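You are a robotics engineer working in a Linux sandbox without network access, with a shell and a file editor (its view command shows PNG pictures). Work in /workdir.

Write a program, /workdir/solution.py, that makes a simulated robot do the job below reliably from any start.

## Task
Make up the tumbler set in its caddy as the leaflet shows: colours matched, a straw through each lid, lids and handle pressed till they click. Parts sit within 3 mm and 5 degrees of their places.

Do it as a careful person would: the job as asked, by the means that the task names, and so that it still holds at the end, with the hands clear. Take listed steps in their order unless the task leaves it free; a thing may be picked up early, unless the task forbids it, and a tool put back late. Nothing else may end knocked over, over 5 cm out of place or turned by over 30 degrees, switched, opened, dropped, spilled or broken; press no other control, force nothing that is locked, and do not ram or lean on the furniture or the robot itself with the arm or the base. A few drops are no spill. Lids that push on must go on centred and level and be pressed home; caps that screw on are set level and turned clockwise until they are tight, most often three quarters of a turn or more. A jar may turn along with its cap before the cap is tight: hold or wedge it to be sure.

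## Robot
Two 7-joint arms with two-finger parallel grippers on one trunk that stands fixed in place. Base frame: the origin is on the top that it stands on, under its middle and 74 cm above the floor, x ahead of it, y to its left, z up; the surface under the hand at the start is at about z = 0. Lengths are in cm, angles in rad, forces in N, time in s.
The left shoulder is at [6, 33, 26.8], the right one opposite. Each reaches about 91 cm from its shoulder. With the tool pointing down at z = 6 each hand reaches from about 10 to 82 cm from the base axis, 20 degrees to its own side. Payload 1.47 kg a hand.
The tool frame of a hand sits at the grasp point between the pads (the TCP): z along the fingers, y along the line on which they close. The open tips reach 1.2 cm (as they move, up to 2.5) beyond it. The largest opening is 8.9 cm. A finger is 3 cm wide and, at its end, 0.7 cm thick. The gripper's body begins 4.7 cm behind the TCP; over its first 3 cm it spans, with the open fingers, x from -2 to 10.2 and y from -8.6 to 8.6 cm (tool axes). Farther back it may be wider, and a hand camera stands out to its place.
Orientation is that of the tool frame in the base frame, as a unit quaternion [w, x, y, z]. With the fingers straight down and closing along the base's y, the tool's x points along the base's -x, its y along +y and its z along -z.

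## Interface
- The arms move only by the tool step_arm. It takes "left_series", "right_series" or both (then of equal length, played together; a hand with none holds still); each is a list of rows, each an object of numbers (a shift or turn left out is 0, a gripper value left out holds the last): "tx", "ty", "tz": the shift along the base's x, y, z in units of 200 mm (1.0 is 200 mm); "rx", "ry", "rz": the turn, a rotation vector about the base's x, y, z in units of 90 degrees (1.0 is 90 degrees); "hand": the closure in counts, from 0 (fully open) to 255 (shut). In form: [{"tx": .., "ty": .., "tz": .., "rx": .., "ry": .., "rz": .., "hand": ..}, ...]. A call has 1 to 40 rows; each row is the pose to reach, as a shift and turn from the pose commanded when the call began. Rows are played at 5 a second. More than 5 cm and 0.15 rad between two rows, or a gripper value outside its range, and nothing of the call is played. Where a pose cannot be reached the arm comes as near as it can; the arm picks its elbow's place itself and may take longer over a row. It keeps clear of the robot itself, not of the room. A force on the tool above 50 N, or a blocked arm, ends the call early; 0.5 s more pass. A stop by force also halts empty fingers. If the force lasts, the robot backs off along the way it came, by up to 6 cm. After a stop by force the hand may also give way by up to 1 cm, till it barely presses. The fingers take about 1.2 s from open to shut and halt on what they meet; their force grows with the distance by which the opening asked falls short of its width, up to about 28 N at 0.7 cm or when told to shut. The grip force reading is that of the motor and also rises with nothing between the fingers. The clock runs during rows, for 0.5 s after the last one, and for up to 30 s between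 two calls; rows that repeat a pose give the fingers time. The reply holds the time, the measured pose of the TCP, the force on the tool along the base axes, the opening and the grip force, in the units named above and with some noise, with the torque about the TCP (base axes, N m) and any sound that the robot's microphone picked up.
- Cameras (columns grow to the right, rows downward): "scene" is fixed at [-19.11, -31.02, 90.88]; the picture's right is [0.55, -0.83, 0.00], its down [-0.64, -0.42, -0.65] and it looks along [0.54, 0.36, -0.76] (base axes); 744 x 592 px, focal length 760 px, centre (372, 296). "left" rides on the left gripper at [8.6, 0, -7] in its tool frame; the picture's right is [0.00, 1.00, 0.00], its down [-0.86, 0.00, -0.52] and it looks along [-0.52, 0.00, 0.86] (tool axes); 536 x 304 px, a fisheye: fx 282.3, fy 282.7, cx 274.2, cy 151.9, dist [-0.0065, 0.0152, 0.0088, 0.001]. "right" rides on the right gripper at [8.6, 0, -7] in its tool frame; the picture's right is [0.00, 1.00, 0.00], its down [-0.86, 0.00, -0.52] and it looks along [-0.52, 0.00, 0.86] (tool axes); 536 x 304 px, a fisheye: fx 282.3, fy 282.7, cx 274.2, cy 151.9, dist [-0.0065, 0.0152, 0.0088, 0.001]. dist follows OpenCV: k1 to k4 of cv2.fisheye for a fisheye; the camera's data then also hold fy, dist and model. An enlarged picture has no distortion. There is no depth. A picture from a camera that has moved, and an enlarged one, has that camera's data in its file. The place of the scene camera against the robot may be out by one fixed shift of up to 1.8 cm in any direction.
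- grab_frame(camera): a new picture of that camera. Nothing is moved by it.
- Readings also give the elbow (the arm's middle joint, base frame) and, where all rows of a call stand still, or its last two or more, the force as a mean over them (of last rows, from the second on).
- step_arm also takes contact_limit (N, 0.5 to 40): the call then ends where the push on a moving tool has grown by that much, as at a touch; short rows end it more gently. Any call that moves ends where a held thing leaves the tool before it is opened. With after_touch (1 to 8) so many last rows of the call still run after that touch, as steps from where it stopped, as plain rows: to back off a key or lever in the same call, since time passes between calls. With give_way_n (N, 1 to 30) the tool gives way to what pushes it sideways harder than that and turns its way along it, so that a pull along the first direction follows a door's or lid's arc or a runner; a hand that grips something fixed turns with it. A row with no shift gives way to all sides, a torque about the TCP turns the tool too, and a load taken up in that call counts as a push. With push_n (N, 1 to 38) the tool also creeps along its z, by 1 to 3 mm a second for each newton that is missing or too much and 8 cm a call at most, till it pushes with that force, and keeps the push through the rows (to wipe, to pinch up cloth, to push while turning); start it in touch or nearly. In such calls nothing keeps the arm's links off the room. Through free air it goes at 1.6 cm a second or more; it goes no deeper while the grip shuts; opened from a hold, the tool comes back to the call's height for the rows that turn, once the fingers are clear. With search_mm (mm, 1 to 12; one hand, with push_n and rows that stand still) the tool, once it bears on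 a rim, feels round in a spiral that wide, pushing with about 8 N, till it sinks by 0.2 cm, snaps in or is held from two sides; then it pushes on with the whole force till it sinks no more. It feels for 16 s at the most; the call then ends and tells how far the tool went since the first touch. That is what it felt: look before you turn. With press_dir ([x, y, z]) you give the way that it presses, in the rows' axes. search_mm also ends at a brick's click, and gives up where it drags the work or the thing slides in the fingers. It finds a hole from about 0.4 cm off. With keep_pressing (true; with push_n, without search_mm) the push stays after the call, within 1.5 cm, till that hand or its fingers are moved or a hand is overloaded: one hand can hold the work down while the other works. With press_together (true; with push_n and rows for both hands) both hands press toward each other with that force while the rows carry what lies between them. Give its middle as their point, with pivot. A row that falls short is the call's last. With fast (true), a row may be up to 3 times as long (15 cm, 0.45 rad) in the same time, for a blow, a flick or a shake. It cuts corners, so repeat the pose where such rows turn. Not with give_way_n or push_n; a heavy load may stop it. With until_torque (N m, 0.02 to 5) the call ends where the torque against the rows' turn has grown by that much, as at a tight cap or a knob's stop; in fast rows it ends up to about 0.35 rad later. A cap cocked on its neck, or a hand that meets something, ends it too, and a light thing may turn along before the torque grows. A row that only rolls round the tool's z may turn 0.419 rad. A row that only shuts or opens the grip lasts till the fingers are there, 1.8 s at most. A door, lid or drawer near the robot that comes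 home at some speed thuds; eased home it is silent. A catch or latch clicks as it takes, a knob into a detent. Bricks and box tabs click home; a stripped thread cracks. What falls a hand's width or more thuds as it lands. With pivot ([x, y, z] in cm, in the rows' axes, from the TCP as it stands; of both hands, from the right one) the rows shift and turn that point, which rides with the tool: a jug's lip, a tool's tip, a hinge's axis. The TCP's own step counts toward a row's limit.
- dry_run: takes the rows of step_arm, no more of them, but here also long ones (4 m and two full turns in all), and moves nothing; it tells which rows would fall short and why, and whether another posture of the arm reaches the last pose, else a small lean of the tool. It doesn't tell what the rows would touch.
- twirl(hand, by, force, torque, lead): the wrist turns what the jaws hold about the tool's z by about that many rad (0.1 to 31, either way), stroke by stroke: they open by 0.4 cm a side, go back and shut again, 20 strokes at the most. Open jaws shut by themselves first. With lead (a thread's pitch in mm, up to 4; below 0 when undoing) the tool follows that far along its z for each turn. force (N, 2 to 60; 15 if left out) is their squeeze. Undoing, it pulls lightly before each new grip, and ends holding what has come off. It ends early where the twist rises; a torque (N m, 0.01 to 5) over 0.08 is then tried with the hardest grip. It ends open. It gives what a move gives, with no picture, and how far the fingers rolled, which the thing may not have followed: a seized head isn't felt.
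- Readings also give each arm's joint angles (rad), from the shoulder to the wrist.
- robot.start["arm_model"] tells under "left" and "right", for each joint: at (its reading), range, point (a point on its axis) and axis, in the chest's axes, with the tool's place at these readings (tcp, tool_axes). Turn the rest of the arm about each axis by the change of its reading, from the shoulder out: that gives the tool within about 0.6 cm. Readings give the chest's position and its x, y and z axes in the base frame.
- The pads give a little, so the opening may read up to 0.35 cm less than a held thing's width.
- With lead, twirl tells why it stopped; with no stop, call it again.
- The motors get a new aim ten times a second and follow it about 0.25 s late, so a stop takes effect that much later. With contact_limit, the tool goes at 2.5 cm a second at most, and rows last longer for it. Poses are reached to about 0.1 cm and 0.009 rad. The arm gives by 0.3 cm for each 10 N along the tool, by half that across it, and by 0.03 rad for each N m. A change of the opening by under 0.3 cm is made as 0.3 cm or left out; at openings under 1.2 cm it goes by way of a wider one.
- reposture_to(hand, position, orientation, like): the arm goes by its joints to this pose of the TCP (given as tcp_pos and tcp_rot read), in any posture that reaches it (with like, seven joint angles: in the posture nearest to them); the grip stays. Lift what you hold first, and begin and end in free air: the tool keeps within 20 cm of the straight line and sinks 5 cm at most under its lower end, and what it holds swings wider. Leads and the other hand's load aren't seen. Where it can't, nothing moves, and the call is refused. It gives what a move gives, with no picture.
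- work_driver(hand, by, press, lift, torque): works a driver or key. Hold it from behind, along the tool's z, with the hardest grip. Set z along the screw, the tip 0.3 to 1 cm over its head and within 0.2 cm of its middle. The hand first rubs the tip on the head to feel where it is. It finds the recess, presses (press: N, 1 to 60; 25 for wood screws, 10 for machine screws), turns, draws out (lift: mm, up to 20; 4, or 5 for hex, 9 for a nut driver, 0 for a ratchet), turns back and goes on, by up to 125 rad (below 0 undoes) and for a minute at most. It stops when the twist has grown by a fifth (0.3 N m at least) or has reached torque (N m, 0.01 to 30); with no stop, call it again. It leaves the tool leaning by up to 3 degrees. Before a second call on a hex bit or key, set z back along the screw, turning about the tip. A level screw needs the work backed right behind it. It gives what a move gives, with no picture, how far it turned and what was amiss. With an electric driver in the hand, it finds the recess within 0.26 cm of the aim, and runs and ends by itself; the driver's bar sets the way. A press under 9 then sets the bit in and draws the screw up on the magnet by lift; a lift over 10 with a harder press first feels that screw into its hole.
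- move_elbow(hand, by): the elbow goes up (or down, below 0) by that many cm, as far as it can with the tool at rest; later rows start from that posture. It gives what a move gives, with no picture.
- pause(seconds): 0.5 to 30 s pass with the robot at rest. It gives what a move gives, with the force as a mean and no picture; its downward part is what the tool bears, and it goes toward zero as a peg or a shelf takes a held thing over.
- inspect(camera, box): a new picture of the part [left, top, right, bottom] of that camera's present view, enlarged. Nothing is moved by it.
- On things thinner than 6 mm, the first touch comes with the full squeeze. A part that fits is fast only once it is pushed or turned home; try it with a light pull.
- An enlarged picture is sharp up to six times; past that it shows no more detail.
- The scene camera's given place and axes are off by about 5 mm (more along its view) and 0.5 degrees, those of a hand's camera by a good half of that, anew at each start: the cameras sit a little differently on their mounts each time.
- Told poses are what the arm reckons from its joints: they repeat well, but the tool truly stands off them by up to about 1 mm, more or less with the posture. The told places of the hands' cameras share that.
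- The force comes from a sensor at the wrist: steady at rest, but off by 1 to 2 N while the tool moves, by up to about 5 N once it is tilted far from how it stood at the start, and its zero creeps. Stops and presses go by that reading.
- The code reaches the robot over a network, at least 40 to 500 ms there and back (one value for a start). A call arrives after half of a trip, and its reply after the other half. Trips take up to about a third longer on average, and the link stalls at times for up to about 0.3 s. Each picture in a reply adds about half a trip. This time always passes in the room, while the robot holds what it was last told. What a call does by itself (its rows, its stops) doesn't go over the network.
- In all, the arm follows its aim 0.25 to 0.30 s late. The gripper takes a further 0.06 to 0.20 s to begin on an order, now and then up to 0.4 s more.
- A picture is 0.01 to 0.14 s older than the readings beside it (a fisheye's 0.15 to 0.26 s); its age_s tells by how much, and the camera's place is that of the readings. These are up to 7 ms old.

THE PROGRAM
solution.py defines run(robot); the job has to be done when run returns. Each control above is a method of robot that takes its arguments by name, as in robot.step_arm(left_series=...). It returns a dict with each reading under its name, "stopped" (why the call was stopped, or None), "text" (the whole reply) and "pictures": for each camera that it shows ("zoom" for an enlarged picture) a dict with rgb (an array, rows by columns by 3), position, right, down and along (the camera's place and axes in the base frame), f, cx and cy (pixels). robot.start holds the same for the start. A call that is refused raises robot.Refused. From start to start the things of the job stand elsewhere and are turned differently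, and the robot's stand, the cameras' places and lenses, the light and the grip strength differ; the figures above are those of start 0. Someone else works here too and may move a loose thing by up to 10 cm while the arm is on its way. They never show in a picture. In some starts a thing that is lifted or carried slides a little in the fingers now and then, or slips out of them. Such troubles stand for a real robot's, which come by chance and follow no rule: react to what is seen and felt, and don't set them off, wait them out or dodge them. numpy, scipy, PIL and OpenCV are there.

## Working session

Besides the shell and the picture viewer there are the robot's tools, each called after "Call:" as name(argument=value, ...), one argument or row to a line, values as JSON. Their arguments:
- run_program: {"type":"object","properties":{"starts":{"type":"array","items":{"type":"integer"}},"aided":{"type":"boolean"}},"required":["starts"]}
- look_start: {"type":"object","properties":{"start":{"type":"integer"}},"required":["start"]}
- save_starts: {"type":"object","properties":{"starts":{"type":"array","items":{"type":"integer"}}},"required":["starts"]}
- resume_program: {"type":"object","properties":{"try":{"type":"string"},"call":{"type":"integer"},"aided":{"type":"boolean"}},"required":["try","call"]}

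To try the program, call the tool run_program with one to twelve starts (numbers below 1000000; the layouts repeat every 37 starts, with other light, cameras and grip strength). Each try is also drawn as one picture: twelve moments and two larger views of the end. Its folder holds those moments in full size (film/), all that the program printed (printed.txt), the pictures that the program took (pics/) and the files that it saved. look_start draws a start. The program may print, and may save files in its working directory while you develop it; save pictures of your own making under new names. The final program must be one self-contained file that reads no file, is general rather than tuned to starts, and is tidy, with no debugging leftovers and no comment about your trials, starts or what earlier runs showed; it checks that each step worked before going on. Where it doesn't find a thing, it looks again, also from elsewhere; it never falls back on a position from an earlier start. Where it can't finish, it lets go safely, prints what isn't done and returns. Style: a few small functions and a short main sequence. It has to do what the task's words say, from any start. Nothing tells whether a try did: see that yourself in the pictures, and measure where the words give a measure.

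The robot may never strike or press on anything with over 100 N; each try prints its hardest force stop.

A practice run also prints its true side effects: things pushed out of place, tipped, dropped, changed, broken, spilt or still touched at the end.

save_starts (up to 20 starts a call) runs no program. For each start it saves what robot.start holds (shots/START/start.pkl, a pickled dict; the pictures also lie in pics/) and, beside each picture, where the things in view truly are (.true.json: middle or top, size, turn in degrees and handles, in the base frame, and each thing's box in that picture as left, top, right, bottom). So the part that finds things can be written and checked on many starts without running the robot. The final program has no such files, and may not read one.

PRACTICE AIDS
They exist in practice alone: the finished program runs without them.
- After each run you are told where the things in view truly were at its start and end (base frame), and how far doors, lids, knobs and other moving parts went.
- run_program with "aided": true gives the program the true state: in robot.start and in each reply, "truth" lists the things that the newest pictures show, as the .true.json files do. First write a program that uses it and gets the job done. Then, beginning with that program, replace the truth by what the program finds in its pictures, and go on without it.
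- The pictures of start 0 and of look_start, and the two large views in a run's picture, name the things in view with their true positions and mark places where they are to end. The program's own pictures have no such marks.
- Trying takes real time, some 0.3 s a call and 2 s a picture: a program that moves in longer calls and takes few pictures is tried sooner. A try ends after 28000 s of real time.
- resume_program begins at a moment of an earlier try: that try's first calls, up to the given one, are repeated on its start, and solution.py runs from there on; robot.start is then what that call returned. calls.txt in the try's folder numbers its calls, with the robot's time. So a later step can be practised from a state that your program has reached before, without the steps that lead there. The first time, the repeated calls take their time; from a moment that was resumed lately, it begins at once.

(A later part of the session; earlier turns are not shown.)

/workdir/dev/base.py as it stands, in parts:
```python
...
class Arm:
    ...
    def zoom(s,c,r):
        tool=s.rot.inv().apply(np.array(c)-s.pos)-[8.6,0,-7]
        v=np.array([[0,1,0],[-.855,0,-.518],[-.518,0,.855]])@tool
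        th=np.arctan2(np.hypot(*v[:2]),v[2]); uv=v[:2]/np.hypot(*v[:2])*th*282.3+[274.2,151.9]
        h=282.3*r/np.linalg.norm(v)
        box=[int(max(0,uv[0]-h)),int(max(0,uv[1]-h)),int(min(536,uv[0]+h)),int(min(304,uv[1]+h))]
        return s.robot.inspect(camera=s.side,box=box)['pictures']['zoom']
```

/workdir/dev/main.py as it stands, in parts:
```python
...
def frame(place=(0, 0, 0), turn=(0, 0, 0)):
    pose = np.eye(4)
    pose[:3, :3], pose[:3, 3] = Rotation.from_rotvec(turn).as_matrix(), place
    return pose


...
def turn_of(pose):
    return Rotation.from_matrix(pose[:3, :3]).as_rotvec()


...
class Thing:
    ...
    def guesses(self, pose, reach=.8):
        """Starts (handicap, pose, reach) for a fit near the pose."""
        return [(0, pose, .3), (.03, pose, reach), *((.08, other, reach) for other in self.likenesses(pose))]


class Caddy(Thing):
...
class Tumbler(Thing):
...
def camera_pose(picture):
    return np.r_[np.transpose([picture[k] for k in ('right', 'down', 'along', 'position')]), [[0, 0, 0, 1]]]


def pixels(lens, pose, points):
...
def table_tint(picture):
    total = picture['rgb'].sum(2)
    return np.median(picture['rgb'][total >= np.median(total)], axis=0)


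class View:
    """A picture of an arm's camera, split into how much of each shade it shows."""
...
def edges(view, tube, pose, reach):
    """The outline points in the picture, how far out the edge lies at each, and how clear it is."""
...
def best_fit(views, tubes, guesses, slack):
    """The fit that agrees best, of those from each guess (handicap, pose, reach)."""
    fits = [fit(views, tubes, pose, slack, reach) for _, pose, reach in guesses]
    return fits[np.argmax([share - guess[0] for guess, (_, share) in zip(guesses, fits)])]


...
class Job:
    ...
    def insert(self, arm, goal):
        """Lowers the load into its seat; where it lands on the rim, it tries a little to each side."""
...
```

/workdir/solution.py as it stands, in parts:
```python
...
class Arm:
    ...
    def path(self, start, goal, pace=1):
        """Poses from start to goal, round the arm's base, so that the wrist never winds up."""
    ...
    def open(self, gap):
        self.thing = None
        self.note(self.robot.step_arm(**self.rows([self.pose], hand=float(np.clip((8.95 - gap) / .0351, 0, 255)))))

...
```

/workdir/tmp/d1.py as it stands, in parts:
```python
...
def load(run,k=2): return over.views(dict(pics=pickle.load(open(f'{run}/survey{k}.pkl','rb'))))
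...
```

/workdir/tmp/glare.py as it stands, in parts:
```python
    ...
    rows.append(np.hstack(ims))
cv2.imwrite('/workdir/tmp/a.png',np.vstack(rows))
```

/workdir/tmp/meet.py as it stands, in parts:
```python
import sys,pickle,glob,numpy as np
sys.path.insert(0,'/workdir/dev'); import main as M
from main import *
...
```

Call:
run_program(
  starts=[2001,2002,2003,2004,2005,2006,2007,2008,2009,2010,2011,2012],
)

```text
start 2001: the program ran to its end; ended at 773 s after 416 calls; force stops 0; side effects: none; picture: runs/046_start2001/film.png
truly, at the start (base frame, cm): tumbler caddy middle [34.8, 2.7, 2.0], turned 79.0 degrees; straw tumbler middle [20.8, 18.9, 6.3], turned 43.0 degrees; steel straw middle [32.3, -33.0, 9.4], turned -119.0 degrees; straw tumbler middle [11.9, 7.6, 6.3], turned -174.0 degrees; steel straw middle [29.9, -37.4, 9.4], turned -119.0 degrees; straw tumbler middle [45.1, 22.2, 6.3], turned -54.0 degrees; steel straw middle [27.4, -41.7, 9.4], turned -119.0 degrees; straw lid middle [41.2, -22.7, 1.1], turned -24.0 degrees; straw lid middle [11.5, -5.0, 1.1], turned 135.0 degrees; straw lid middle [28.4, -17.3, 1.1], turned -170.0 degrees; caddy handle middle [21.2, -15.9, 0.8], turned 129.0 degrees; tumbler leaflet middle [62.7, -10.0, 13.3], turned -88.0 degrees; straw block middle [28.7, -39.5, 2.3], turned -119.0 degrees; tumbler box middle [60.9, 22.3, 9.5], turned -90.0 degrees; tumbler box middle [70.0, 22.3, 9.5], turned -93.0 degrees
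truly, at the end (base frame, cm): tumbler caddy middle [34.7, 2.7, 2.0], turned 79.0 degrees; straw tumbler middle [36.7, -2.8, 6.9], turned 29.0 degrees; steel straw middle [36.8, -2.7, 10.0], turned -100.0 degrees; straw tumbler middle [29.0, 3.8, 6.9], turned -139.0 degrees; steel straw middle [38.5, 7.2, 10.0], turned -39.0 degrees; straw tumbler middle [38.5, 7.1, 6.9], turned 56.0 degrees; steel straw middle [29.1, 3.8, 10.0], turned -73.0 degrees; straw lid middle [36.7, -2.8, 13.2], turned -50.0 degrees; straw lid middle [29.0, 3.8, 13.2], turned 123.0 degrees; straw lid middle [38.5, 7.1, 13.2], turned -150.0 degrees; caddy handle middle [34.7, 2.7, 12.2], turned 80.0 degrees
Trouble: the pink lid is not where it should be
The set is made up.

start 2002: the program ran to its end; ended at 945 s after 441 calls; force stops 0; side effects: none; picture: runs/046_start2002/film.png
truly, at the start (base frame, cm): tumbler caddy middle [34.8, -8.1, 2.0], turned -100.0 degrees; straw tumbler middle [31.1, 15.9, 6.3], turned -92.0 degrees; steel straw middle [25.9, -30.7, 9.4], turned -128.0 degrees; straw tumbler middle [49.8, 9.2, 6.3], turned -52.0 degrees; steel straw middle [22.9, -34.6, 9.4], turned -128.0 degrees; straw tumbler middle [21.9, 28.1, 6.3], turned -36.0 degrees; steel straw middle [19.8, -38.6, 9.4], turned -128.0 degrees; straw lid middle [16.5, -17.2, 1.1], turned -14.0 degrees; straw lid middle [42.1, 22.2, 1.1], turned -43.0 degrees; straw lid middle [17.0, 4.0, 1.1], turned -138.0 degrees; caddy handle middle [39.8, -33.6, 0.8], turned -20.0 degrees; straw block middle [21.4, -36.6, 2.3], turned -128.0 degrees; tumbler leaflet middle [61.6, -24.4, 13.3], turned -83.0 degrees; tumbler box middle [60.9, 22.3, 9.5], turned -90.0 degrees
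truly, at the end (base frame, cm): tumbler caddy middle [34.4, -8.5, 2.0], turned -102.0 degrees; straw tumbler middle [32.6, -3.0, 6.9], turned -117.0 degrees; steel straw middle [40.0, -9.8, 10.0], turned -120.0 degrees; straw tumbler middle [40.1, -9.7, 6.9], turned -67.0 degrees; steel straw middle [30.4, -12.9, 10.0], turned -111.0 degrees; straw tumbler middle [30.5, -12.8, 6.9], turned -82.0 degrees; steel straw middle [32.5, -3.2, 10.0], turned -95.0 degrees; straw lid middle [32.6, -3.0, 13.2], turned -29.0 degrees; straw lid middle [40.1, -9.7, 13.2], turned -25.0 degrees; straw lid middle [30.5, -12.8, 13.2], turned 178.0 degrees; caddy handle middle [34.4, -8.5, 12.2], turned 78.0 degrees
Trouble: the blue tumbler slipped out of the fingers
The set is made up.

start 2003: the program ran to its end; ended at 739 s after 376 calls; force stops 0; side effects: none; picture: runs/046_start2003/film.png
truly, at the start (base frame, cm): tumbler caddy middle [30.3, 11.0, 2.0], turned 76.0 degrees; straw tumbler middle [27.4, 39.9, 6.3], turned 115.0 degrees; steel straw middle [36.1, -11.4, 9.4], turned -96.0 degrees; straw tumbler middle [6.8, -17.4, 6.3], turned 173.0 degrees; steel straw middle [35.6, -16.3, 9.4], turned -96.0 degrees; straw tumbler middle [33.8, 31.4, 6.3], turned 164.0 degrees; steel straw middle [35.1, -21.3, 9.4], turned -96.0 degrees; straw lid middle [17.1, -42.5, 1.1], turned -89.0 degrees; straw lid middle [6.2, 17.9, 1.1], turned 171.0 degrees; straw lid middle [13.4, 7.2, 1.1], turned 167.0 degrees; caddy handle middle [22.9, -14.8, 0.8], turned -39.0 degrees; straw block middle [35.3, -18.8, 2.3], turned -96.0 degrees; tumbler box middle [55.9, 27.3, 9.5], turned -90.0 degrees; tumbler leaflet middle [56.7, -9.0, 13.3], turned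 -86.0 degrees; tumbler box middle [55.9, 36.2, 9.5], turned -91.0 degrees; tumbler box middle [65.0, 27.3, 9.5], turned -93.0 degrees
truly, at the end (base frame, cm): tumbler caddy middle [30.2, 11.0, 2.0], turned 75.0 degrees; straw tumbler middle [31.8, 5.5, 6.9], turned 57.0 degrees; steel straw middle [34.2, 15.2, 10.0], turned -66.0 degrees; straw tumbler middle [24.6, 12.5, 6.9], turned 115.0 degrees; steel straw middle [31.7, 5.6, 10.0], turned -110.0 degrees; straw tumbler middle [34.3, 15.1, 6.9], turned 121.0 degrees; steel straw middle [24.6, 12.6, 10.0], turned -82.0 degrees; straw lid middle [31.8, 5.5, 13.2], turned -43.0 degrees; straw lid middle [24.6, 12.5, 13.2], turned -141.0 degrees; straw lid middle [34.3, 15.1, 13.2], turned -146.0 degrees; caddy handle middle [30.2, 11.0, 12.2], turned 75.0 degrees
The set is made up.

start 2004: the program ran to its end; ended at 869 s after 461 calls; force stops 0; side effects: none; picture: runs/046_start2004/film.png
truly, at the start (base frame, cm): tumbler caddy middle [36.1, 17.7, 2.0], turned -119.0 degrees; straw tumbler middle [12.9, 25.0, 6.3], turned -107.0 degrees; steel straw middle [33.5, -3.0, 9.4], turned -90.0 degrees; straw tumbler middle [33.3, 51.1, 6.3], turned 121.0 degrees; steel straw middle [33.5, -8.0, 9.4], turned -90.0 degrees; straw tumbler middle [35.2, 60.2, 6.3], turned 50.0 degrees; steel straw middle [33.5, -13.0, 9.4], turned -90.0 degrees; straw lid middle [18.9, -5.1, 1.1], turned -161.0 degrees; straw lid middle [16.5, 11.4, 1.1], turned 145.0 degrees; straw lid middle [16.2, 38.3, 1.1], turned -163.0 degrees; caddy handle middle [43.3, -17.7, 0.8], turned -16.0 degrees; tumbler leaflet middle [63.1, 9.1, 13.3], turned -88.0 degrees; tumbler box middle [60.9, 47.3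, 9.5], turned -90.0 degrees; tumbler box middle [70.0, 47.3, 9.5], turned -93.0 degrees; tumbler box middle [60.9, 56.2, 9.5], turned -91.0 degrees; straw block middle [33.5, -10.5, 2.3], turned -90.0 degrees
truly, at the end (base frame, cm): tumbler caddy middle [36.1, 17.6, 2.0], turned -118.0 degrees; straw tumbler middle [35.9, 23.3, 6.9], turned -76.0 degrees; steel straw middle [31.2, 14.5, 10.0], turned -59.0 degrees; straw tumbler middle [41.2, 14.8, 6.9], turned 141.0 degrees; steel straw middle [35.9, 23.2, 10.0], turned -31.0 degrees; straw tumbler middle [31.2, 14.5, 6.9], turned -127.0 degrees; steel straw middle [41.2, 14.7, 10.0], turned -15.0 degrees; straw lid middle [35.9, 23.3, 13.2], turned -80.0 degrees; straw lid middle [41.2, 14.8, 13.2], turned 163.0 degrees; straw lid middle [31.2, 14.5, 13.2], turned 125.0 degrees; caddy handle middle [36.1, 17.6, 12.2], turned -119.0 degrees
Trouble: the blue tumbler slipped out of the fingers
Trouble: the blue tumbler is not where it should be
The set is made up.

start 2005: the program ran to its end; ended at 976 s after 434 calls; force stops 0; side effects: none; picture: runs/046_start2005/film.png
truly, at the start (base frame, cm): tumbler caddy middle [37.7, 3.7, 2.0], turned -89.0 degrees; straw tumbler middle [36.8, 44.7, 6.3], turned -91.0 degrees; steel straw middle [42.9, -15.2, 9.4], turned -100.0 degrees; straw tumbler middle [21.3, 39.2, 6.3], turned 68.0 degrees; steel straw middle [42.0, -20.1, 9.4], turned -100.0 degrees; straw tumbler middle [38.6, 21.2, 6.3], turned 5.0 degrees; steel straw middle [41.2, -25.0, 9.4], turned -100.0 degrees; straw lid middle [25.3, -19.2, 1.1], turned 138.0 degrees; straw lid middle [49.5, 31.0, 1.1], turned 146.0 degrees; straw lid middle [20.4, 9.5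, 1.1], turned 152.0 degrees; caddy handle middle [16.4, -6.9, 0.8], turned -132.0 degrees; straw block middle [41.6, -22.6, 2.3], turned -100.0 degrees; tumbler leaflet middle [61.5, -3.6, 13.3], turned -97.0 degrees
truly, at the end (base frame, cm): tumbler caddy middle [37.8, 3.5, 2.0], turned -89.0 degrees; straw tumbler middle [34.9, 8.5, 6.9], turned -148.0 degrees; steel straw middle [34.9, -1.6, 10.0], turned -85.0 degrees; straw tumbler middle [43.6, 3.6, 6.9], turned -21.0 degrees; steel straw middle [34.8, 8.4, 10.0], turned -130.0 degrees; straw tumbler middle [35.0, -1.5, 6.9], turned -11.0 degrees; steel straw middle [43.5, 3.6, 10.0], turned -113.0 degrees; straw lid middle [34.9, 8.5, 13.2], turned -175.0 degrees; straw lid middle [43.6, 3.6, 13.2], turned -154.0 degrees; straw lid middle [35.0, -1.5, 13.2], turned 123.0 degrees; caddy handle middle [37.8, 3.5, 12.2], turned 91.0 degrees
Trouble: the pink tumbler slipped out of the fingers
The set is made up.

start 2006: the program ran to its end; ended at 702 s after 376 calls; force stops 0; side effects: none; picture: runs/046_start2006/film.png
truly, at the start (base frame, cm): tumbler caddy middle [31.7, 10.5, 2.0], turned -90.0 degrees; straw tumbler middle [42.8, 25.9, 6.3], turned 29.0 degrees; steel straw middle [37.0, -10.4, 9.4], turned -73.0 degrees; straw tumbler middle [31.0, 26.4, 6.3], turned -32.0 degrees; steel straw middle [38.5, -15.2, 9.4], turned -73.0 degrees; straw tumbler middle [26.4, 36.8, 6.3], turned -161.0 degrees; steel straw middle [40.0, -20.0, 9.4], turned -73.0 degrees; straw lid middle [14.7, -13.2, 1.1], turned -56.0 degrees; straw lid middle [13.4, 22.5, 1.1], turned 52.0 degrees; straw lid middle [15.8, 9.1, 1.1], turned -67.0 degrees; caddy handle middle [28.1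, -10.2, 0.8], turned 1.0 degrees; straw block middle [39.3, -17.6, 2.3], turned -73.0 degrees; tumbler leaflet middle [62.7, 7.8, 13.3], turned -85.0 degrees; tumbler box middle [60.9, 42.3, 9.5], turned -90.0 degrees; tumbler box middle [70.0, 42.3, 9.5], turned -93.0 degrees; tumbler box middle [60.9, 51.2, 9.5], turned -91.0 degrees
truly, at the end (base frame, cm): tumbler caddy middle [31.5, 10.5, 2.0], turned -90.0 degrees; straw tumbler middle [28.6, 15.5, 6.9], turned 59.0 degrees; steel straw middle [37.3, 10.7, 10.0], turned -43.0 degrees; straw tumbler middle [37.3, 10.6, 6.9], turned -46.0 degrees; steel straw middle [28.5, 15.5, 10.0], turned -73.0 degrees; straw tumbler middle [28.6, 5.5, 6.9], turned 155.0 degrees; steel straw middle [28.6, 5.6, 10.0], turned -12.0 degrees; straw lid middle [28.6, 15.5, 13.2], turned -129.0 degrees; straw lid middle [37.3, 10.6, 13.2], turned 68.0 degrees; straw lid middle [28.6, 5.5, 13.2], turned -51.0 degrees; caddy handle middle [31.5, 10.5, 12.2], turned 90.0 degrees
The set is made up.

start 2007: the program ran to its end; ended at 823 s after 415 calls; force stops 0; side effects: none; picture: runs/046_start2007/film.png
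truly, at the start (base frame, cm): tumbler caddy middle [33.7, 4.3, 2.0], turned -91.0 degrees; straw tumbler middle [38.8, 41.0, 6.3], turned 142.0 degrees; steel straw middle [21.8, -22.3, 9.4], turned -72.0 degrees; straw tumbler middle [45.8, 28.3, 6.3], turned 49.0 degrees; steel straw middle [23.4, -27.1, 9.4], turned -72.0 degrees; straw tumbler middle [8.9, 7.6, 6.3], turned -65.0 degrees; steel straw middle [24.9, -31.8, 9.4], turned -72.0 degrees; straw lid middle [10.7, -4.8, 1.1], turned -159.0 degrees; straw lid middle [30.3, 27.8, 1.1], turned -69.0 degrees; straw lid middle [26.1, 43.2, 1.1], turned 49.0 degrees; caddy handle middle [37.1, -26.1, 0.8], turned 177.0 degrees; tumbler leaflet middle [57.6, -5.6, 13.3], turned -86.0 degrees; straw block middle [24.2, -29.4, 2.3], turned -72.0 degrees; tumbler box middle [60.9, 32.3, 9.5], turned -90.0 degrees
truly, at the end (base frame, cm): tumbler caddy middle [34.1, 4.1, 2.0], turned -91.0 degrees; straw tumbler middle [31.2, 9.1, 6.9], turned 83.0 degrees; steel straw middle [31.2, -1.0, 10.0], turned -59.0 degrees; straw tumbler middle [39.9, 4.0, 6.9], turned 153.0 degrees; steel straw middle [31.3, 9.0, 10.0], turned 33.0 degrees; straw tumbler middle [31.1, -1.0, 6.9], turned -67.0 degrees; steel straw middle [39.9, 3.9, 10.0], turned 41.0 degrees; straw lid middle [31.2, 9.1, 13.2], turned -148.0 degrees; straw lid middle [39.9, 4.0, 13.2], turned -69.0 degrees; straw lid middle [31.1, -1.0, 13.2], turned -41.0 degrees; caddy handle middle [34.1, 4.1, 12.2], turned 89.0 degrees
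Trouble: the pink tumbler is not where it should be
The set is made up.

start 2008: the program ran to its end; ended at 800 s after 383 calls; force stops 0; side effects: none; picture: runs/046_start2008/film.png
truly, at the start (base frame, cm): tumbler caddy middle [33.5, 0.6, 2.0], turned -87.0 degrees; straw tumbler middle [36.9, 22.9, 6.3], turned 88.0 degrees; steel straw middle [35.7, -19.7, 9.4], turned -68.0 degrees; straw tumbler middle [47.3, 39.2, 6.3], turned -148.0 degrees; steel straw middle [37.5, -24.4, 9.4], turned -68.0 degrees; straw tumbler middle [46.5, 18.8, 6.3], turned 93.0 degrees; steel straw middle [39.3, -29.0, 9.4], turned -68.0 degrees; straw lid middle [23.1, -27.4, 1.1], turned 31.0 degrees; straw lid middle [11.6, 11.9, 1.1], turned -116.0 degrees; caddy handle middle [10.3, -11.7, 0.8], turned 89.0 degrees; tumbler leaflet middle [64.7, 2.3, 13.3], turned -90.0 degrees; tumbler box middle [60.9, 32.3, 9.5], turned -90.0 degrees; straw block middle [38.4, -26.7, 2.3], turned -68.0 degrees; tumbler box middle [70.0, 32.3, 9.5], turned -93.0 degrees; tumbler box middle [60.9, 41.2, 9.5], turned -91.0 degrees; tumbler box middle [70.0, 41.2, 9.5], turned -90.0 degrees
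truly, at the end (base frame, cm): tumbler caddy middle [33.6, 0.5, 2.0], turned -87.0 degrees; straw tumbler middle [30.4, 5.4, 6.9], turned 63.0 degrees; steel straw middle [39.3, 0.9, 10.0], turned -112.0 degrees; straw tumbler middle [39.4, 0.9, 6.9], turned 174.0 degrees; steel straw middle [30.3, 5.3, 10.0], turned 49.0 degrees; straw tumbler middle [31.1, -4.6, 6.9], turned -143.0 degrees; steel straw middle [31.0, -4.6, 10.0], turned -22.0 degrees; straw lid middle [30.4, 5.4, 13.2], turned 115.0 degrees; straw lid middle [39.4, 0.9, 13.2], turned -82.0 degrees; straw lid middle [31.1, -4.6, 13.2], turned -82.0 degrees; caddy handle middle [33.6, 0.5, 12.2], turned 94.0 degrees
The set is made up.

start 2009: the program ran to its end; ended at 697 s after 367 calls; force stops 0; side effects: none; picture: runs/046_start2009/film.png
truly, at the start (base frame, cm): tumbler caddy middle [35.4, 13.0, 2.0], turned 85.0 degrees; straw tumbler middle [15.2, 27.5, 6.3], turned 121.0 degrees; steel straw middle [44.1, -7.6, 9.4], turned -119.0 degrees; straw tumbler middle [32.3, 33.4, 6.3], turned -49.0 degrees; steel straw middle [41.6, -12.0, 9.4], turned -119.0 degrees; straw tumbler middle [41.9, 40.1, 6.3], turned 83.0 degrees; steel straw middle [39.2, -16.3, 9.4], turned -119.0 degrees; straw lid middle [11.6, -14.6, 1.1], turned 169.0 degrees; straw lid middle [21.8, 39.6, 1.1], turned 163.0 degrees; straw lid middle [15.0, -4.2, 1.1], turned -100.0 degrees; caddy handle middle [36.3, -31.2, 0.8], turned 118.0 degrees; straw block middle [40.4, -14.2, 2.3], turned -119.0 degrees; tumbler leaflet middle [63.4, 3.6, 13.3], turned -87.0 degrees; tumbler box middle [60.9, 42.3, 9.5], turned -90.0 degrees
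truly, at the end (base frame, cm): tumbler caddy middle [35.3, 12.9, 2.0], turned 85.0 degrees; straw tumbler middle [37.7, 7.7, 6.9], turned 101.0 degrees; steel straw middle [29.5, 13.4, 10.0], turned -96.0 degrees; straw tumbler middle [29.6, 13.4, 6.9], turned -83.0 degrees; steel straw middle [37.7, 7.7, 10.0], turned -113.0 degrees; straw tumbler middle [38.7, 17.6, 6.9], turned 2.0 degrees; steel straw middle [38.7, 17.5, 10.0], turned -81.0 degrees; straw lid middle [37.7, 7.7, 13.2], turned 73.0 degrees; straw lid middle [29.6, 13.4, 13.2], turned 82.0 degrees; straw lid middle [38.7, 17.6, 13.2], turned -60.0 degrees; caddy handle middle [35.3, 12.9, 12.2], turned 85.0 degrees
The set is made up.

start 2010: the program ran to its end; ended at 772 s after 371 calls; force stops 0; side effects: none; picture: runs/046_start2010/film.png
truly, at the start (base frame, cm): tumbler caddy middle [30.3, 3.1, 2.0], turned 175.0 degrees; straw tumbler middle [42.6, 38.6, 6.3], turned -174.0 degrees; steel straw middle [33.5, -18.0, 9.4], turned -90.0 degrees; straw tumbler middle [19.9, 38.3, 6.3], turned 120.0 degrees; steel straw middle [33.5, -23.0, 9.4], turned -90.0 degrees; straw tumbler middle [14.3, 14.6, 6.3], turned 118.0 degrees; steel straw middle [33.5, -28.0, 9.4], turned -90.0 degrees; straw lid middle [19.2, -24.3, 1.1], turned -129.0 degrees; straw lid middle [2.9, 13.8, 1.1], turned -150.0 degrees; straw lid middle [26.2, 20.7, 1.1], turned 145.0 degrees; caddy handle middle [42.1, -22.8, 0.8], turned -166.0 degrees; tumbler leaflet middle [62.3, 0.7, 13.3], turned -93.0 degrees; straw block middle [33.5, -25.5, 2.3], turned -90.0 degrees; tumbler box middle [60.9, 32.3, 9.5], turned -90.0 degrees; tumbler box middle [70.0, 32.3, 9.5], turned -93.0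 degrees
truly, at the end (base frame, cm): tumbler caddy middle [30.3, 2.9, 2.0], turned 175.0 degrees; straw tumbler middle [35.5, 5.3, 6.9], turned 62.0 degrees; steel straw middle [35.4, 5.3, 10.0], turned -102.0 degrees; straw tumbler middle [29.8, -2.8, 6.9], turned 85.0 degrees; steel straw middle [25.5, 6.1, 10.0], turned -50.0 degrees; straw tumbler middle [25.5, 6.2, 6.9], turned 128.0 degrees; steel straw middle [29.7, -2.8, 10.0], turned -80.0 degrees; straw lid middle [35.5, 5.3, 13.2], turned -59.0 degrees; straw lid middle [29.8, -2.8, 13.2], turned -170.0 degrees; straw lid middle [25.5, 6.2, 13.2], turned 123.0 degrees; caddy handle middle [30.3, 2.9, 12.2], turned 175.0 degrees
The set is made up.

start 2011: the program ran to its end; ended at 756 s after 373 calls; force stops 0; side effects: none; picture: runs/046_start2011/film.png
truly, at the start (base frame, cm): tumbler caddy middle [32.9, 11.3, 2.0], turned -3.0 degrees; straw tumbler middle [44.3, 26.8, 6.3], turned 114.0 degrees; steel straw middle [32.9, -12.5, 9.4], turned -87.0 degrees; straw tumbler middle [44.3, 35.5, 6.3], turned 96.0 degrees; steel straw middle [33.2, -17.5, 9.4], turned -87.0 degrees; straw tumbler middle [33.2, 45.5, 6.3], turned -25.0 degrees; steel straw middle [33.5, -22.4, 9.4], turned -87.0 degrees; straw lid middle [43.9, -10.7, 1.1], turned -66.0 degrees; straw lid middle [25.6, 30.0, 1.1], turned -100.0 degrees; straw lid middle [13.2, 17.8, 1.1], turned 68.0 degrees; caddy handle middle [14.2, -7.1, 0.8], turned -13.0 degrees; straw block middle [33.4, -20.0, 2.3], turned -87.0 degrees; tumbler leaflet middle [63.4, 2.4, 13.3], turned -89.0 degrees
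truly, at the end (base frame, cm): tumbler caddy middle [33.4, 11.3, 2.0], turned -3.0 degrees; straw tumbler middle [28.2, 8.6, 6.9], turned 111.0 degrees; steel straw middle [28.3, 8.6, 10.0], turned -124.0 degrees; straw tumbler middle [33.7, 17.0, 6.9], turned 125.0 degrees; steel straw middle [38.4, 8.1, 10.0], turned -63.0 degrees; straw tumbler middle [38.3, 8.1, 6.9], turned -88.0 degrees; steel straw middle [33.7, 17.1, 10.0], turned -48.0 degrees; straw lid middle [28.2, 8.6, 13.2], turned -87.0 degrees; straw lid middle [33.7, 17.0, 13.2], turned -119.0 degrees; straw lid middle [38.3, 8.1, 13.2], turned 80.0 degrees; caddy handle middle [33.4, 11.3, 12.2], turned 177.0 degrees
The set is made up.

start 2012: the program ran to its end; ended at 719 s after 372 calls; force stops 0; side effects: none; picture: runs/046_start2012/film.png
truly, at the start (base frame, cm): tumbler caddy middle [20.0, 5.0, 2.0], turned 88.0 degrees; straw tumbler middle [35.4, 14.5, 6.3], turned 34.0 degrees; steel straw middle [25.2, -11.5, 9.4], turned -87.0 degrees; straw tumbler middle [32.7, 35.6, 6.3], turned -157.0 degrees; steel straw middle [25.4, -16.5, 9.4], turned -87.0 degrees; straw tumbler middle [39.8, 53.4, 6.3], turned 65.0 degrees; steel straw middle [25.7, -21.5, 9.4], turned -87.0 degrees; straw lid middle [43.0, -9.1, 1.1], turned 70.0 degrees; straw lid middle [22.2, 36.9, 1.1], turned 156.0 degrees; straw lid middle [21.5, 25.9, 1.1], turned -97.0 degrees; caddy handle middle [42.9, -29.2, 0.8], turned 114.0 degrees; tumbler leaflet middle [60.7, 8.9, 13.3], turned -87.0 degrees; straw block middle [25.6, -19.0, 2.3], turned -87.0 degrees; tumbler box middle [60.9, 42.3, 9.5], turned -90.0 degrees; tumbler box middle [70.0, 42.3, 9.5], turned -93.0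 degrees
truly, at the end (base frame, cm): tumbler caddy middle [19.9, 4.9, 2.0], turned 88.0 degrees; straw tumbler middle [22.6, -0.2, 6.9], turned 19.0 degrees; steel straw middle [22.5, -0.1, 10.0], turned -103.0 degrees; straw tumbler middle [14.0, 5.1, 6.9], turned 142.0 degrees; steel straw middle [22.8, 9.9, 10.0], turned -57.0 degrees; straw tumbler middle [22.9, 9.9, 6.9], turned 5.0 degrees; steel straw middle [14.0, 5.1, 10.0], turned -58.0 degrees; straw lid middle [22.6, -0.2, 13.2], turned 40.0 degrees; straw lid middle [14.0, 5.1, 13.2], turned 81.0 degrees; straw lid middle [22.9, 9.9, 13.2], turned -128.0 degrees; caddy handle middle [19.9, 4.9, 12.2], turned 88.0 degrees
The set is made up.
```

```bash
cd /workdir && python3 - <<'E'
import glob,re,os
import numpy as np
from PIL import Image, ImageDraw
fs=sorted(glob.glob('runs/046_start*/film/11_*.png'))
W,H=480,300
sheet=Image.new('RGB',(W*4,H*3))
for i,f in enumerate(fs):
    im=Image.open(f).convert('RGB').resize((W,H))
    ImageDraw.Draw(im).text((5,5),f.split('/')[1],fill='red')
    sheet.paste(im,((i%4)*W,(i//4)*H))
sheet.save('tmp/end046.png')
# the last two close looks before each repeated survey
ims=[]
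for s in (2001,2007,2004):
    ps=sorted(glob.glob(f'runs/046_start{s}/pics/*.png'),key=lambda p:int(os.path.basename(p).split('_')[0]))[3:]
    k=['zoom' in p for p in ps]
    starts=[i for i in range(12,len(ps)-6) if k[i-1] and not any(k[i:i+6])]
    i=starts[-1]; print(s,len(starts),ps[i-2:i])
    ims+=[(p,Image.open(p).convert('RGB').resize((300,300))) for p in ps[i-2:i]]
sheet=Image.new('RGB',(300*len(ims),300))
for i,(p,im) in enumerate(ims):
    ImageDraw.Draw(im).text((5,5),p[9:],fill='red'); sheet.paste(im,(300*i,0))
sheet.save('tmp/c.png')
# true end places, as reported: caddy (x, y, yaw), tumblers, straws, lids, handle (x, y, yaw)
T={2001:((34.7,2.7,79),[(36.7,-2.8),(29.0,3.8),(38.5,7.1)],[(36.8,-2.7),(38.5,7.2),(29.1,3.8)],(34.7,2.7,80)),
2002:((34.4,-8.5,-102),[(32.6,-3.0),(40.1,-9.7),(30.5,-12.8)],[(40.0,-9.8),(30.4,-12.9),(32.5,-3.2)],(34.4,-8.5,78)),
2003:((30.2,11.0,75),[(31.8,5.5),(24.6,12.5),(34.3,15.1)],[(34.2,15.2),(31.7,5.6),(24.6,12.6)],(30.2,11.0,75)),
2004:((36.1,17.6,-118),[(35.9,23.3),(41.2,14.8),(31.2,14.5)],[(31.2,14.5),(35.9,23.2),(41.2,14.7)],(36.1,17.6,-119)),
2005:((37.8,3.5,-89),[(34.9,8.5),(43.6,3.6),(35.0,-1.5)],[(34.9,-1.6),(34.8,8.4),(43.5,3.6)],(37.8,3.5,91)),
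2006:((31.5,10.5,-90),[(28.6,15.5),(37.3,10.6),(28.6,5.5)],[(37.3,10.7),(28.5,15.5),(28.6,5.6)],(31.5,10.5,90)),
2007:((34.1,4.1,-91),[(31.2,9.1),(39.9,4.0),(31.1,-1.0)],[(31.2,-1.0),(31.3,9.0),(39.9,3.9)],(34.1,4.1,89)),
2008:((33.6,.5,-87),[(30.4,5.4),(39.4,.9),(31.1,-4.6)],[(39.3,.9),(30.3,5.3),(31.0,-4.6)],(33.6,.5,94)),
2009:((35.3,12.9,85),[(37.7,7.7),(29.6,13.4),(38.7,17.6)],[(29.5,13.4),(37.7,7.7),(38.7,17.5)],(35.3,12.9,85)),
2010:((30.3,2.9,175),[(35.5,5.3),(29.8,-2.8),(25.5,6.2)],[(35.4,5.3),(25.5,6.1),(29.7,-2.8)],(30.3,2.9,175)),
2011:((33.4,11.3,-3),[(28.2,8.6),(33.7,17.0),(38.3,8.1)],[(28.3,8.6),(38.4,8.1),(33.7,17.1)],(33.4,11.3,177)),
2012:((19.9,4.9,88),[(22.6,-.2),(14.0,5.1),(22.9,9.9)],[(22.5,-.1),(22.8,9.9),(14.0,5.1)],(19.9,4.9,88))}
for s,(c,t,st,h) in T.items():
    a=np.radians(c[2]+np.array([210,90,330])); seats=np.array(c[:2])+5.8*np.c_[np.cos(a),np.sin(a)]
    print(s,'tumblers mm',(10*np.linalg.norm(seats-t,axis=1)).round(1),'straws mm',(10*np.linalg.norm(np.array(st)[:,None]-seats,axis=2).min(1)).round(1),'handle deg',(h[2]-c[2]+90)%180-90)
E
cmp solution.py runs/046_start2001/solution.py && echo "solution.py is the tested file"; grep -n "open(\|import\|pickle\|truth" solution.py | grep -v "arm.open\|self.open\|taker.open\|giver.open"
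```

```text
2001 1 ['runs/046_start2001/pics/157_zoom.png', 'runs/046_start2001/pics/160_zoom.png']
2007 1 ['runs/046_start2007/pics/092_zoom.png', 'runs/046_start2007/pics/099_zoom.png']
2004 2 ['runs/046_start2004/pics/214_zoom.png', 'runs/046_start2004/pics/220_zoom.png']
2001 tumblers mm [1.1 0.1 0.2] straws mm [2.3 1.2 0.9] handle deg 1
2002 tumblers mm [0.2 0.3 0.2] straws mm [1.2 1.5 2.4] handle deg 0
2003 tumblers mm [1.4 0.  0. ] straws mm [1.4 2.  1. ] handle deg 0
2004 tumblers mm [1.  0.8 0.3] straws mm [0.3 2.  1.8] handle deg -1
2005 tumblers mm [0.9 0.  0.7] straws mm [0.9 0.7 1. ] handle deg 0
2006 tumblers mm [0.2 1.  0.2] straws mm [2.  1.  1.2] handle deg 0
2007 tumblers mm [1.1 0.  1.3] straws mm [1.6 1.7 1. ] handle deg 0
2008 tumblers mm [0.5 1.  1.5] straws mm [1.3 1.6 0.8] handle deg 1
2009 tumblers mm [0.8 0.8 0.9] straws mm [0.2 0.8 1.7] handle deg 0
2010 tumblers mm [0.8 0.8 0.6] straws mm [1.6 1.4 1.2] handle deg 0
2011 tumblers mm [0.7 0.9 0.5] straws mm [1.  1.4 0.1] handle deg 0
2012 tumblers mm [0.3 1.  1.1] straws mm [1.7 1.9 1. ] handle deg 0
solution.py is the tested file
2:from collections import namedtuple
3:from contextlib import suppress
4:from itertools import cycle, product
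6:import cv2
7:import numpy as np
8:from numpy.linalg import inv, norm
9:from scipy.ndimage import gaussian_filter1d, map_coordinates
10:from scipy.spatial.transform import Rotation
596:    def open(self, gap):
```

View /workdir/tmp/end046.png

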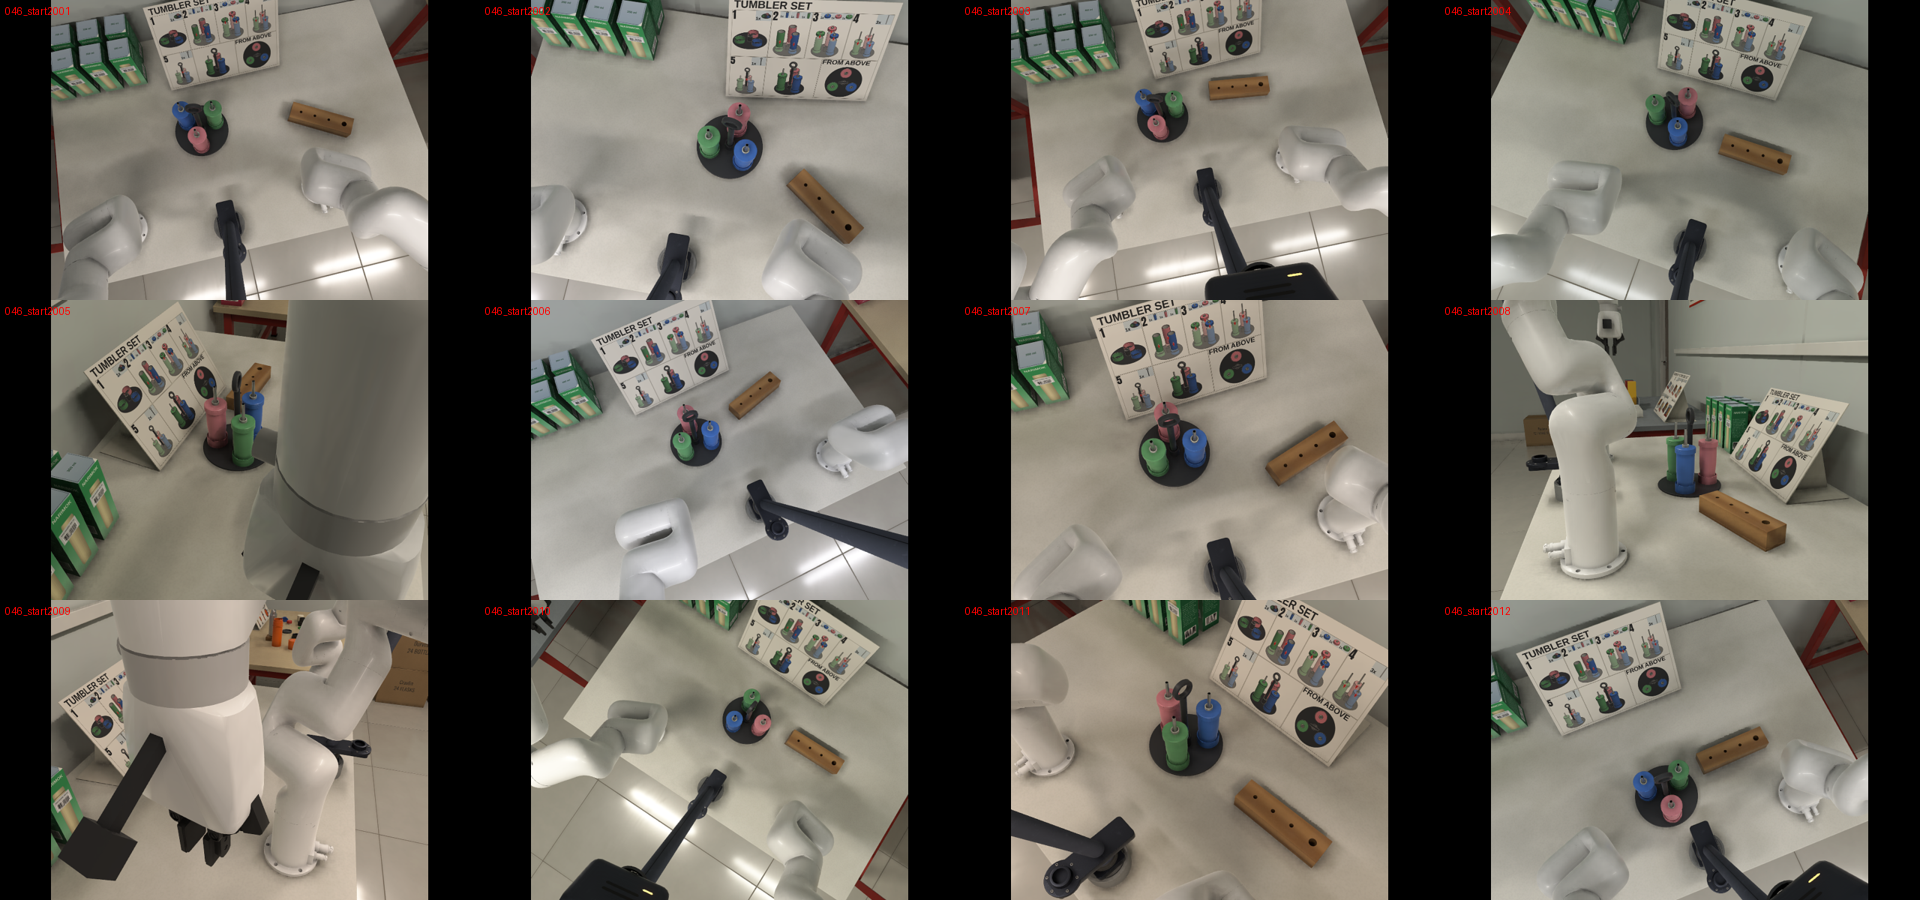

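View /workdir/tmp/c.png

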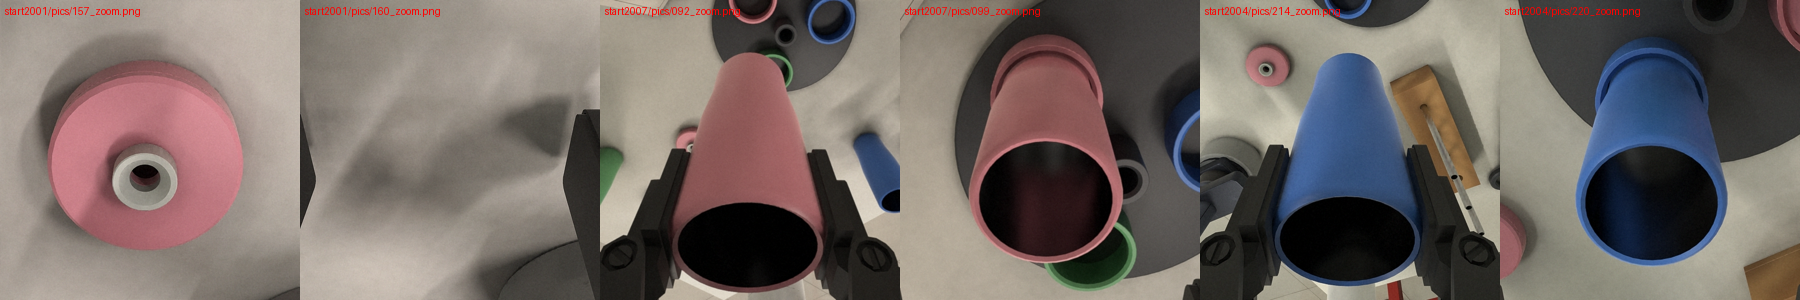

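```bash
cd /workdir && cat > tmp/false.py <<'E'
import sys,json,glob,os,cv2,numpy as np
from PIL import Image
sys.path.insert(0,'/workdir/dev')
import main as M, main_043 as M0
np.set_printoptions(precision=2,suppress=True)
class A: pass
ims=[]
for s,col,ns,xy in ((2007,'pink',[99],(39.9,4.0)),(2004,'blue',[220],(31.2,14.5))):
    R=f'/workdir/runs/046_start{s}/pics/'
    zs=sorted(int(os.path.basename(p).split('_')[0]) for p in glob.glob(R+'*zoom.png'))
    i=zs.index(ns[0]); ns=[zs[i-2],zs[i],zs[i+1]]
    def pic(n):
        d=json.load(open(R+n+'.json')); d['rgb']=np.array(Image.open(R+n+'.png').convert('RGB')); return d
    for n in ns:
        p=pic('%03d_zoom'%n)
        a=A(); a.thing=None; a.mount=np.eye(4); a.tint=M.table_tint(pic('000_left'))
        v=M.View(a,p); cad=M.Caddy(); th=M.Tumbler(col,cad.rings[col]); z=.6
        if n==ns[0]: th,z=cad.rings[col],0
        g=M.frame((*xy,z))
        P,q=M.best_fit([v],th.tubes,th.guesses(g),M.STANDING)
        P2,q2=M.best_fit([v],th.tubes,th.guesses(P),M.FREE)
        print(s,n,th.name,'cam',np.array(p['position']),'standing',P[:3,3],'%.2f'%q,'free',P2[:3,3],M.turn_of(P2)/M.DEG,'%.2f'%q2,'glare px',(p['rgb'][...,2]>245).sum())
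        im=p['rgb'][...,::-1].copy(); k=380/im.shape[0]; im=cv2.resize(im,(380,380),interpolation=cv2.INTER_AREA)
        for tb in th.tubes:
            p_,o,off,cl=M.edges(v,tb,P,.2)
            for u,good in zip(M.pixels(v.lens,v.pose,p_),(cl>.5)&(abs(off)<.08)): cv2.circle(im,(int((u[0]+.5)*k),int((u[1]+.5)*k)),1,(0,255,255) if good else (0,0,255),-1)
        ims.append(im)
cv2.imwrite('/workdir/tmp/a.png',np.vstack([np.hstack(ims[:3]),np.hstack(ims[3:])]))
E
python3 tmp/false.py; sed -n 70,84p runs/046_start2007/calls.txt
```

```text
2007 91 pink ring cam [43.75  0.09 38.75] standing [39.63  4.25  0.  ] 0.97 free [39.61  4.27 -0.07] [0.43 0.43 0.  ] 0.97 glare px 0
2007 99 pink tumbler cam [45.52 -1.71 27.28] standing [39.77  4.29  0.6 ] 0.73 free [39.91  4.12  0.87] [-0.38 -0.25  0.  ] 0.92 glare px 0
2007 141 pink tumbler cam [46.   10.15 37.05] standing [39.97  4.3   0.6 ] 0.64 free [40.17  4.55  1.08] [ 0.62 -0.4  -0.  ] 0.88 glare px 0
2004 213 blue ring cam [33.98 19.4  38.82] standing [31.3  14.77  0.  ] 0.84 free [31.28 14.73 -0.06] [-0.85  0.37  0.  ] 0.86 glare px 0
2004 220 blue tumbler cam [35.43 22.06 27.93] standing [31.18 14.5   0.6 ] 0.47 free [31.34 14.68  0.99] [ 0.06 -0.3   0.  ] 0.94 glare px 0
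2004 266 blue tumbler cam [37.69  8.46 36.97] standing [30.93 14.3   0.6 ] 0.84 free [30.96 14.23  0.53] [-0.44 -0.29 -0.  ] 0.87 glare px 0
70 137.2 s dry_run
71 141.2 s step_arm
72 141.3 s inspect
73 141.7 s inspect
74 143.4 s step_arm
75 150.5 s step_arm
76 154.9 s step_arm
77 156.3 s step_arm
78 157.8 s step_arm
79 157.9 s inspect
80 159.4 s step_arm
81 160.6 s step_arm
82 161.5 s step_arm
83 162.6 s step_arm
84 163.7 s step_arm
```

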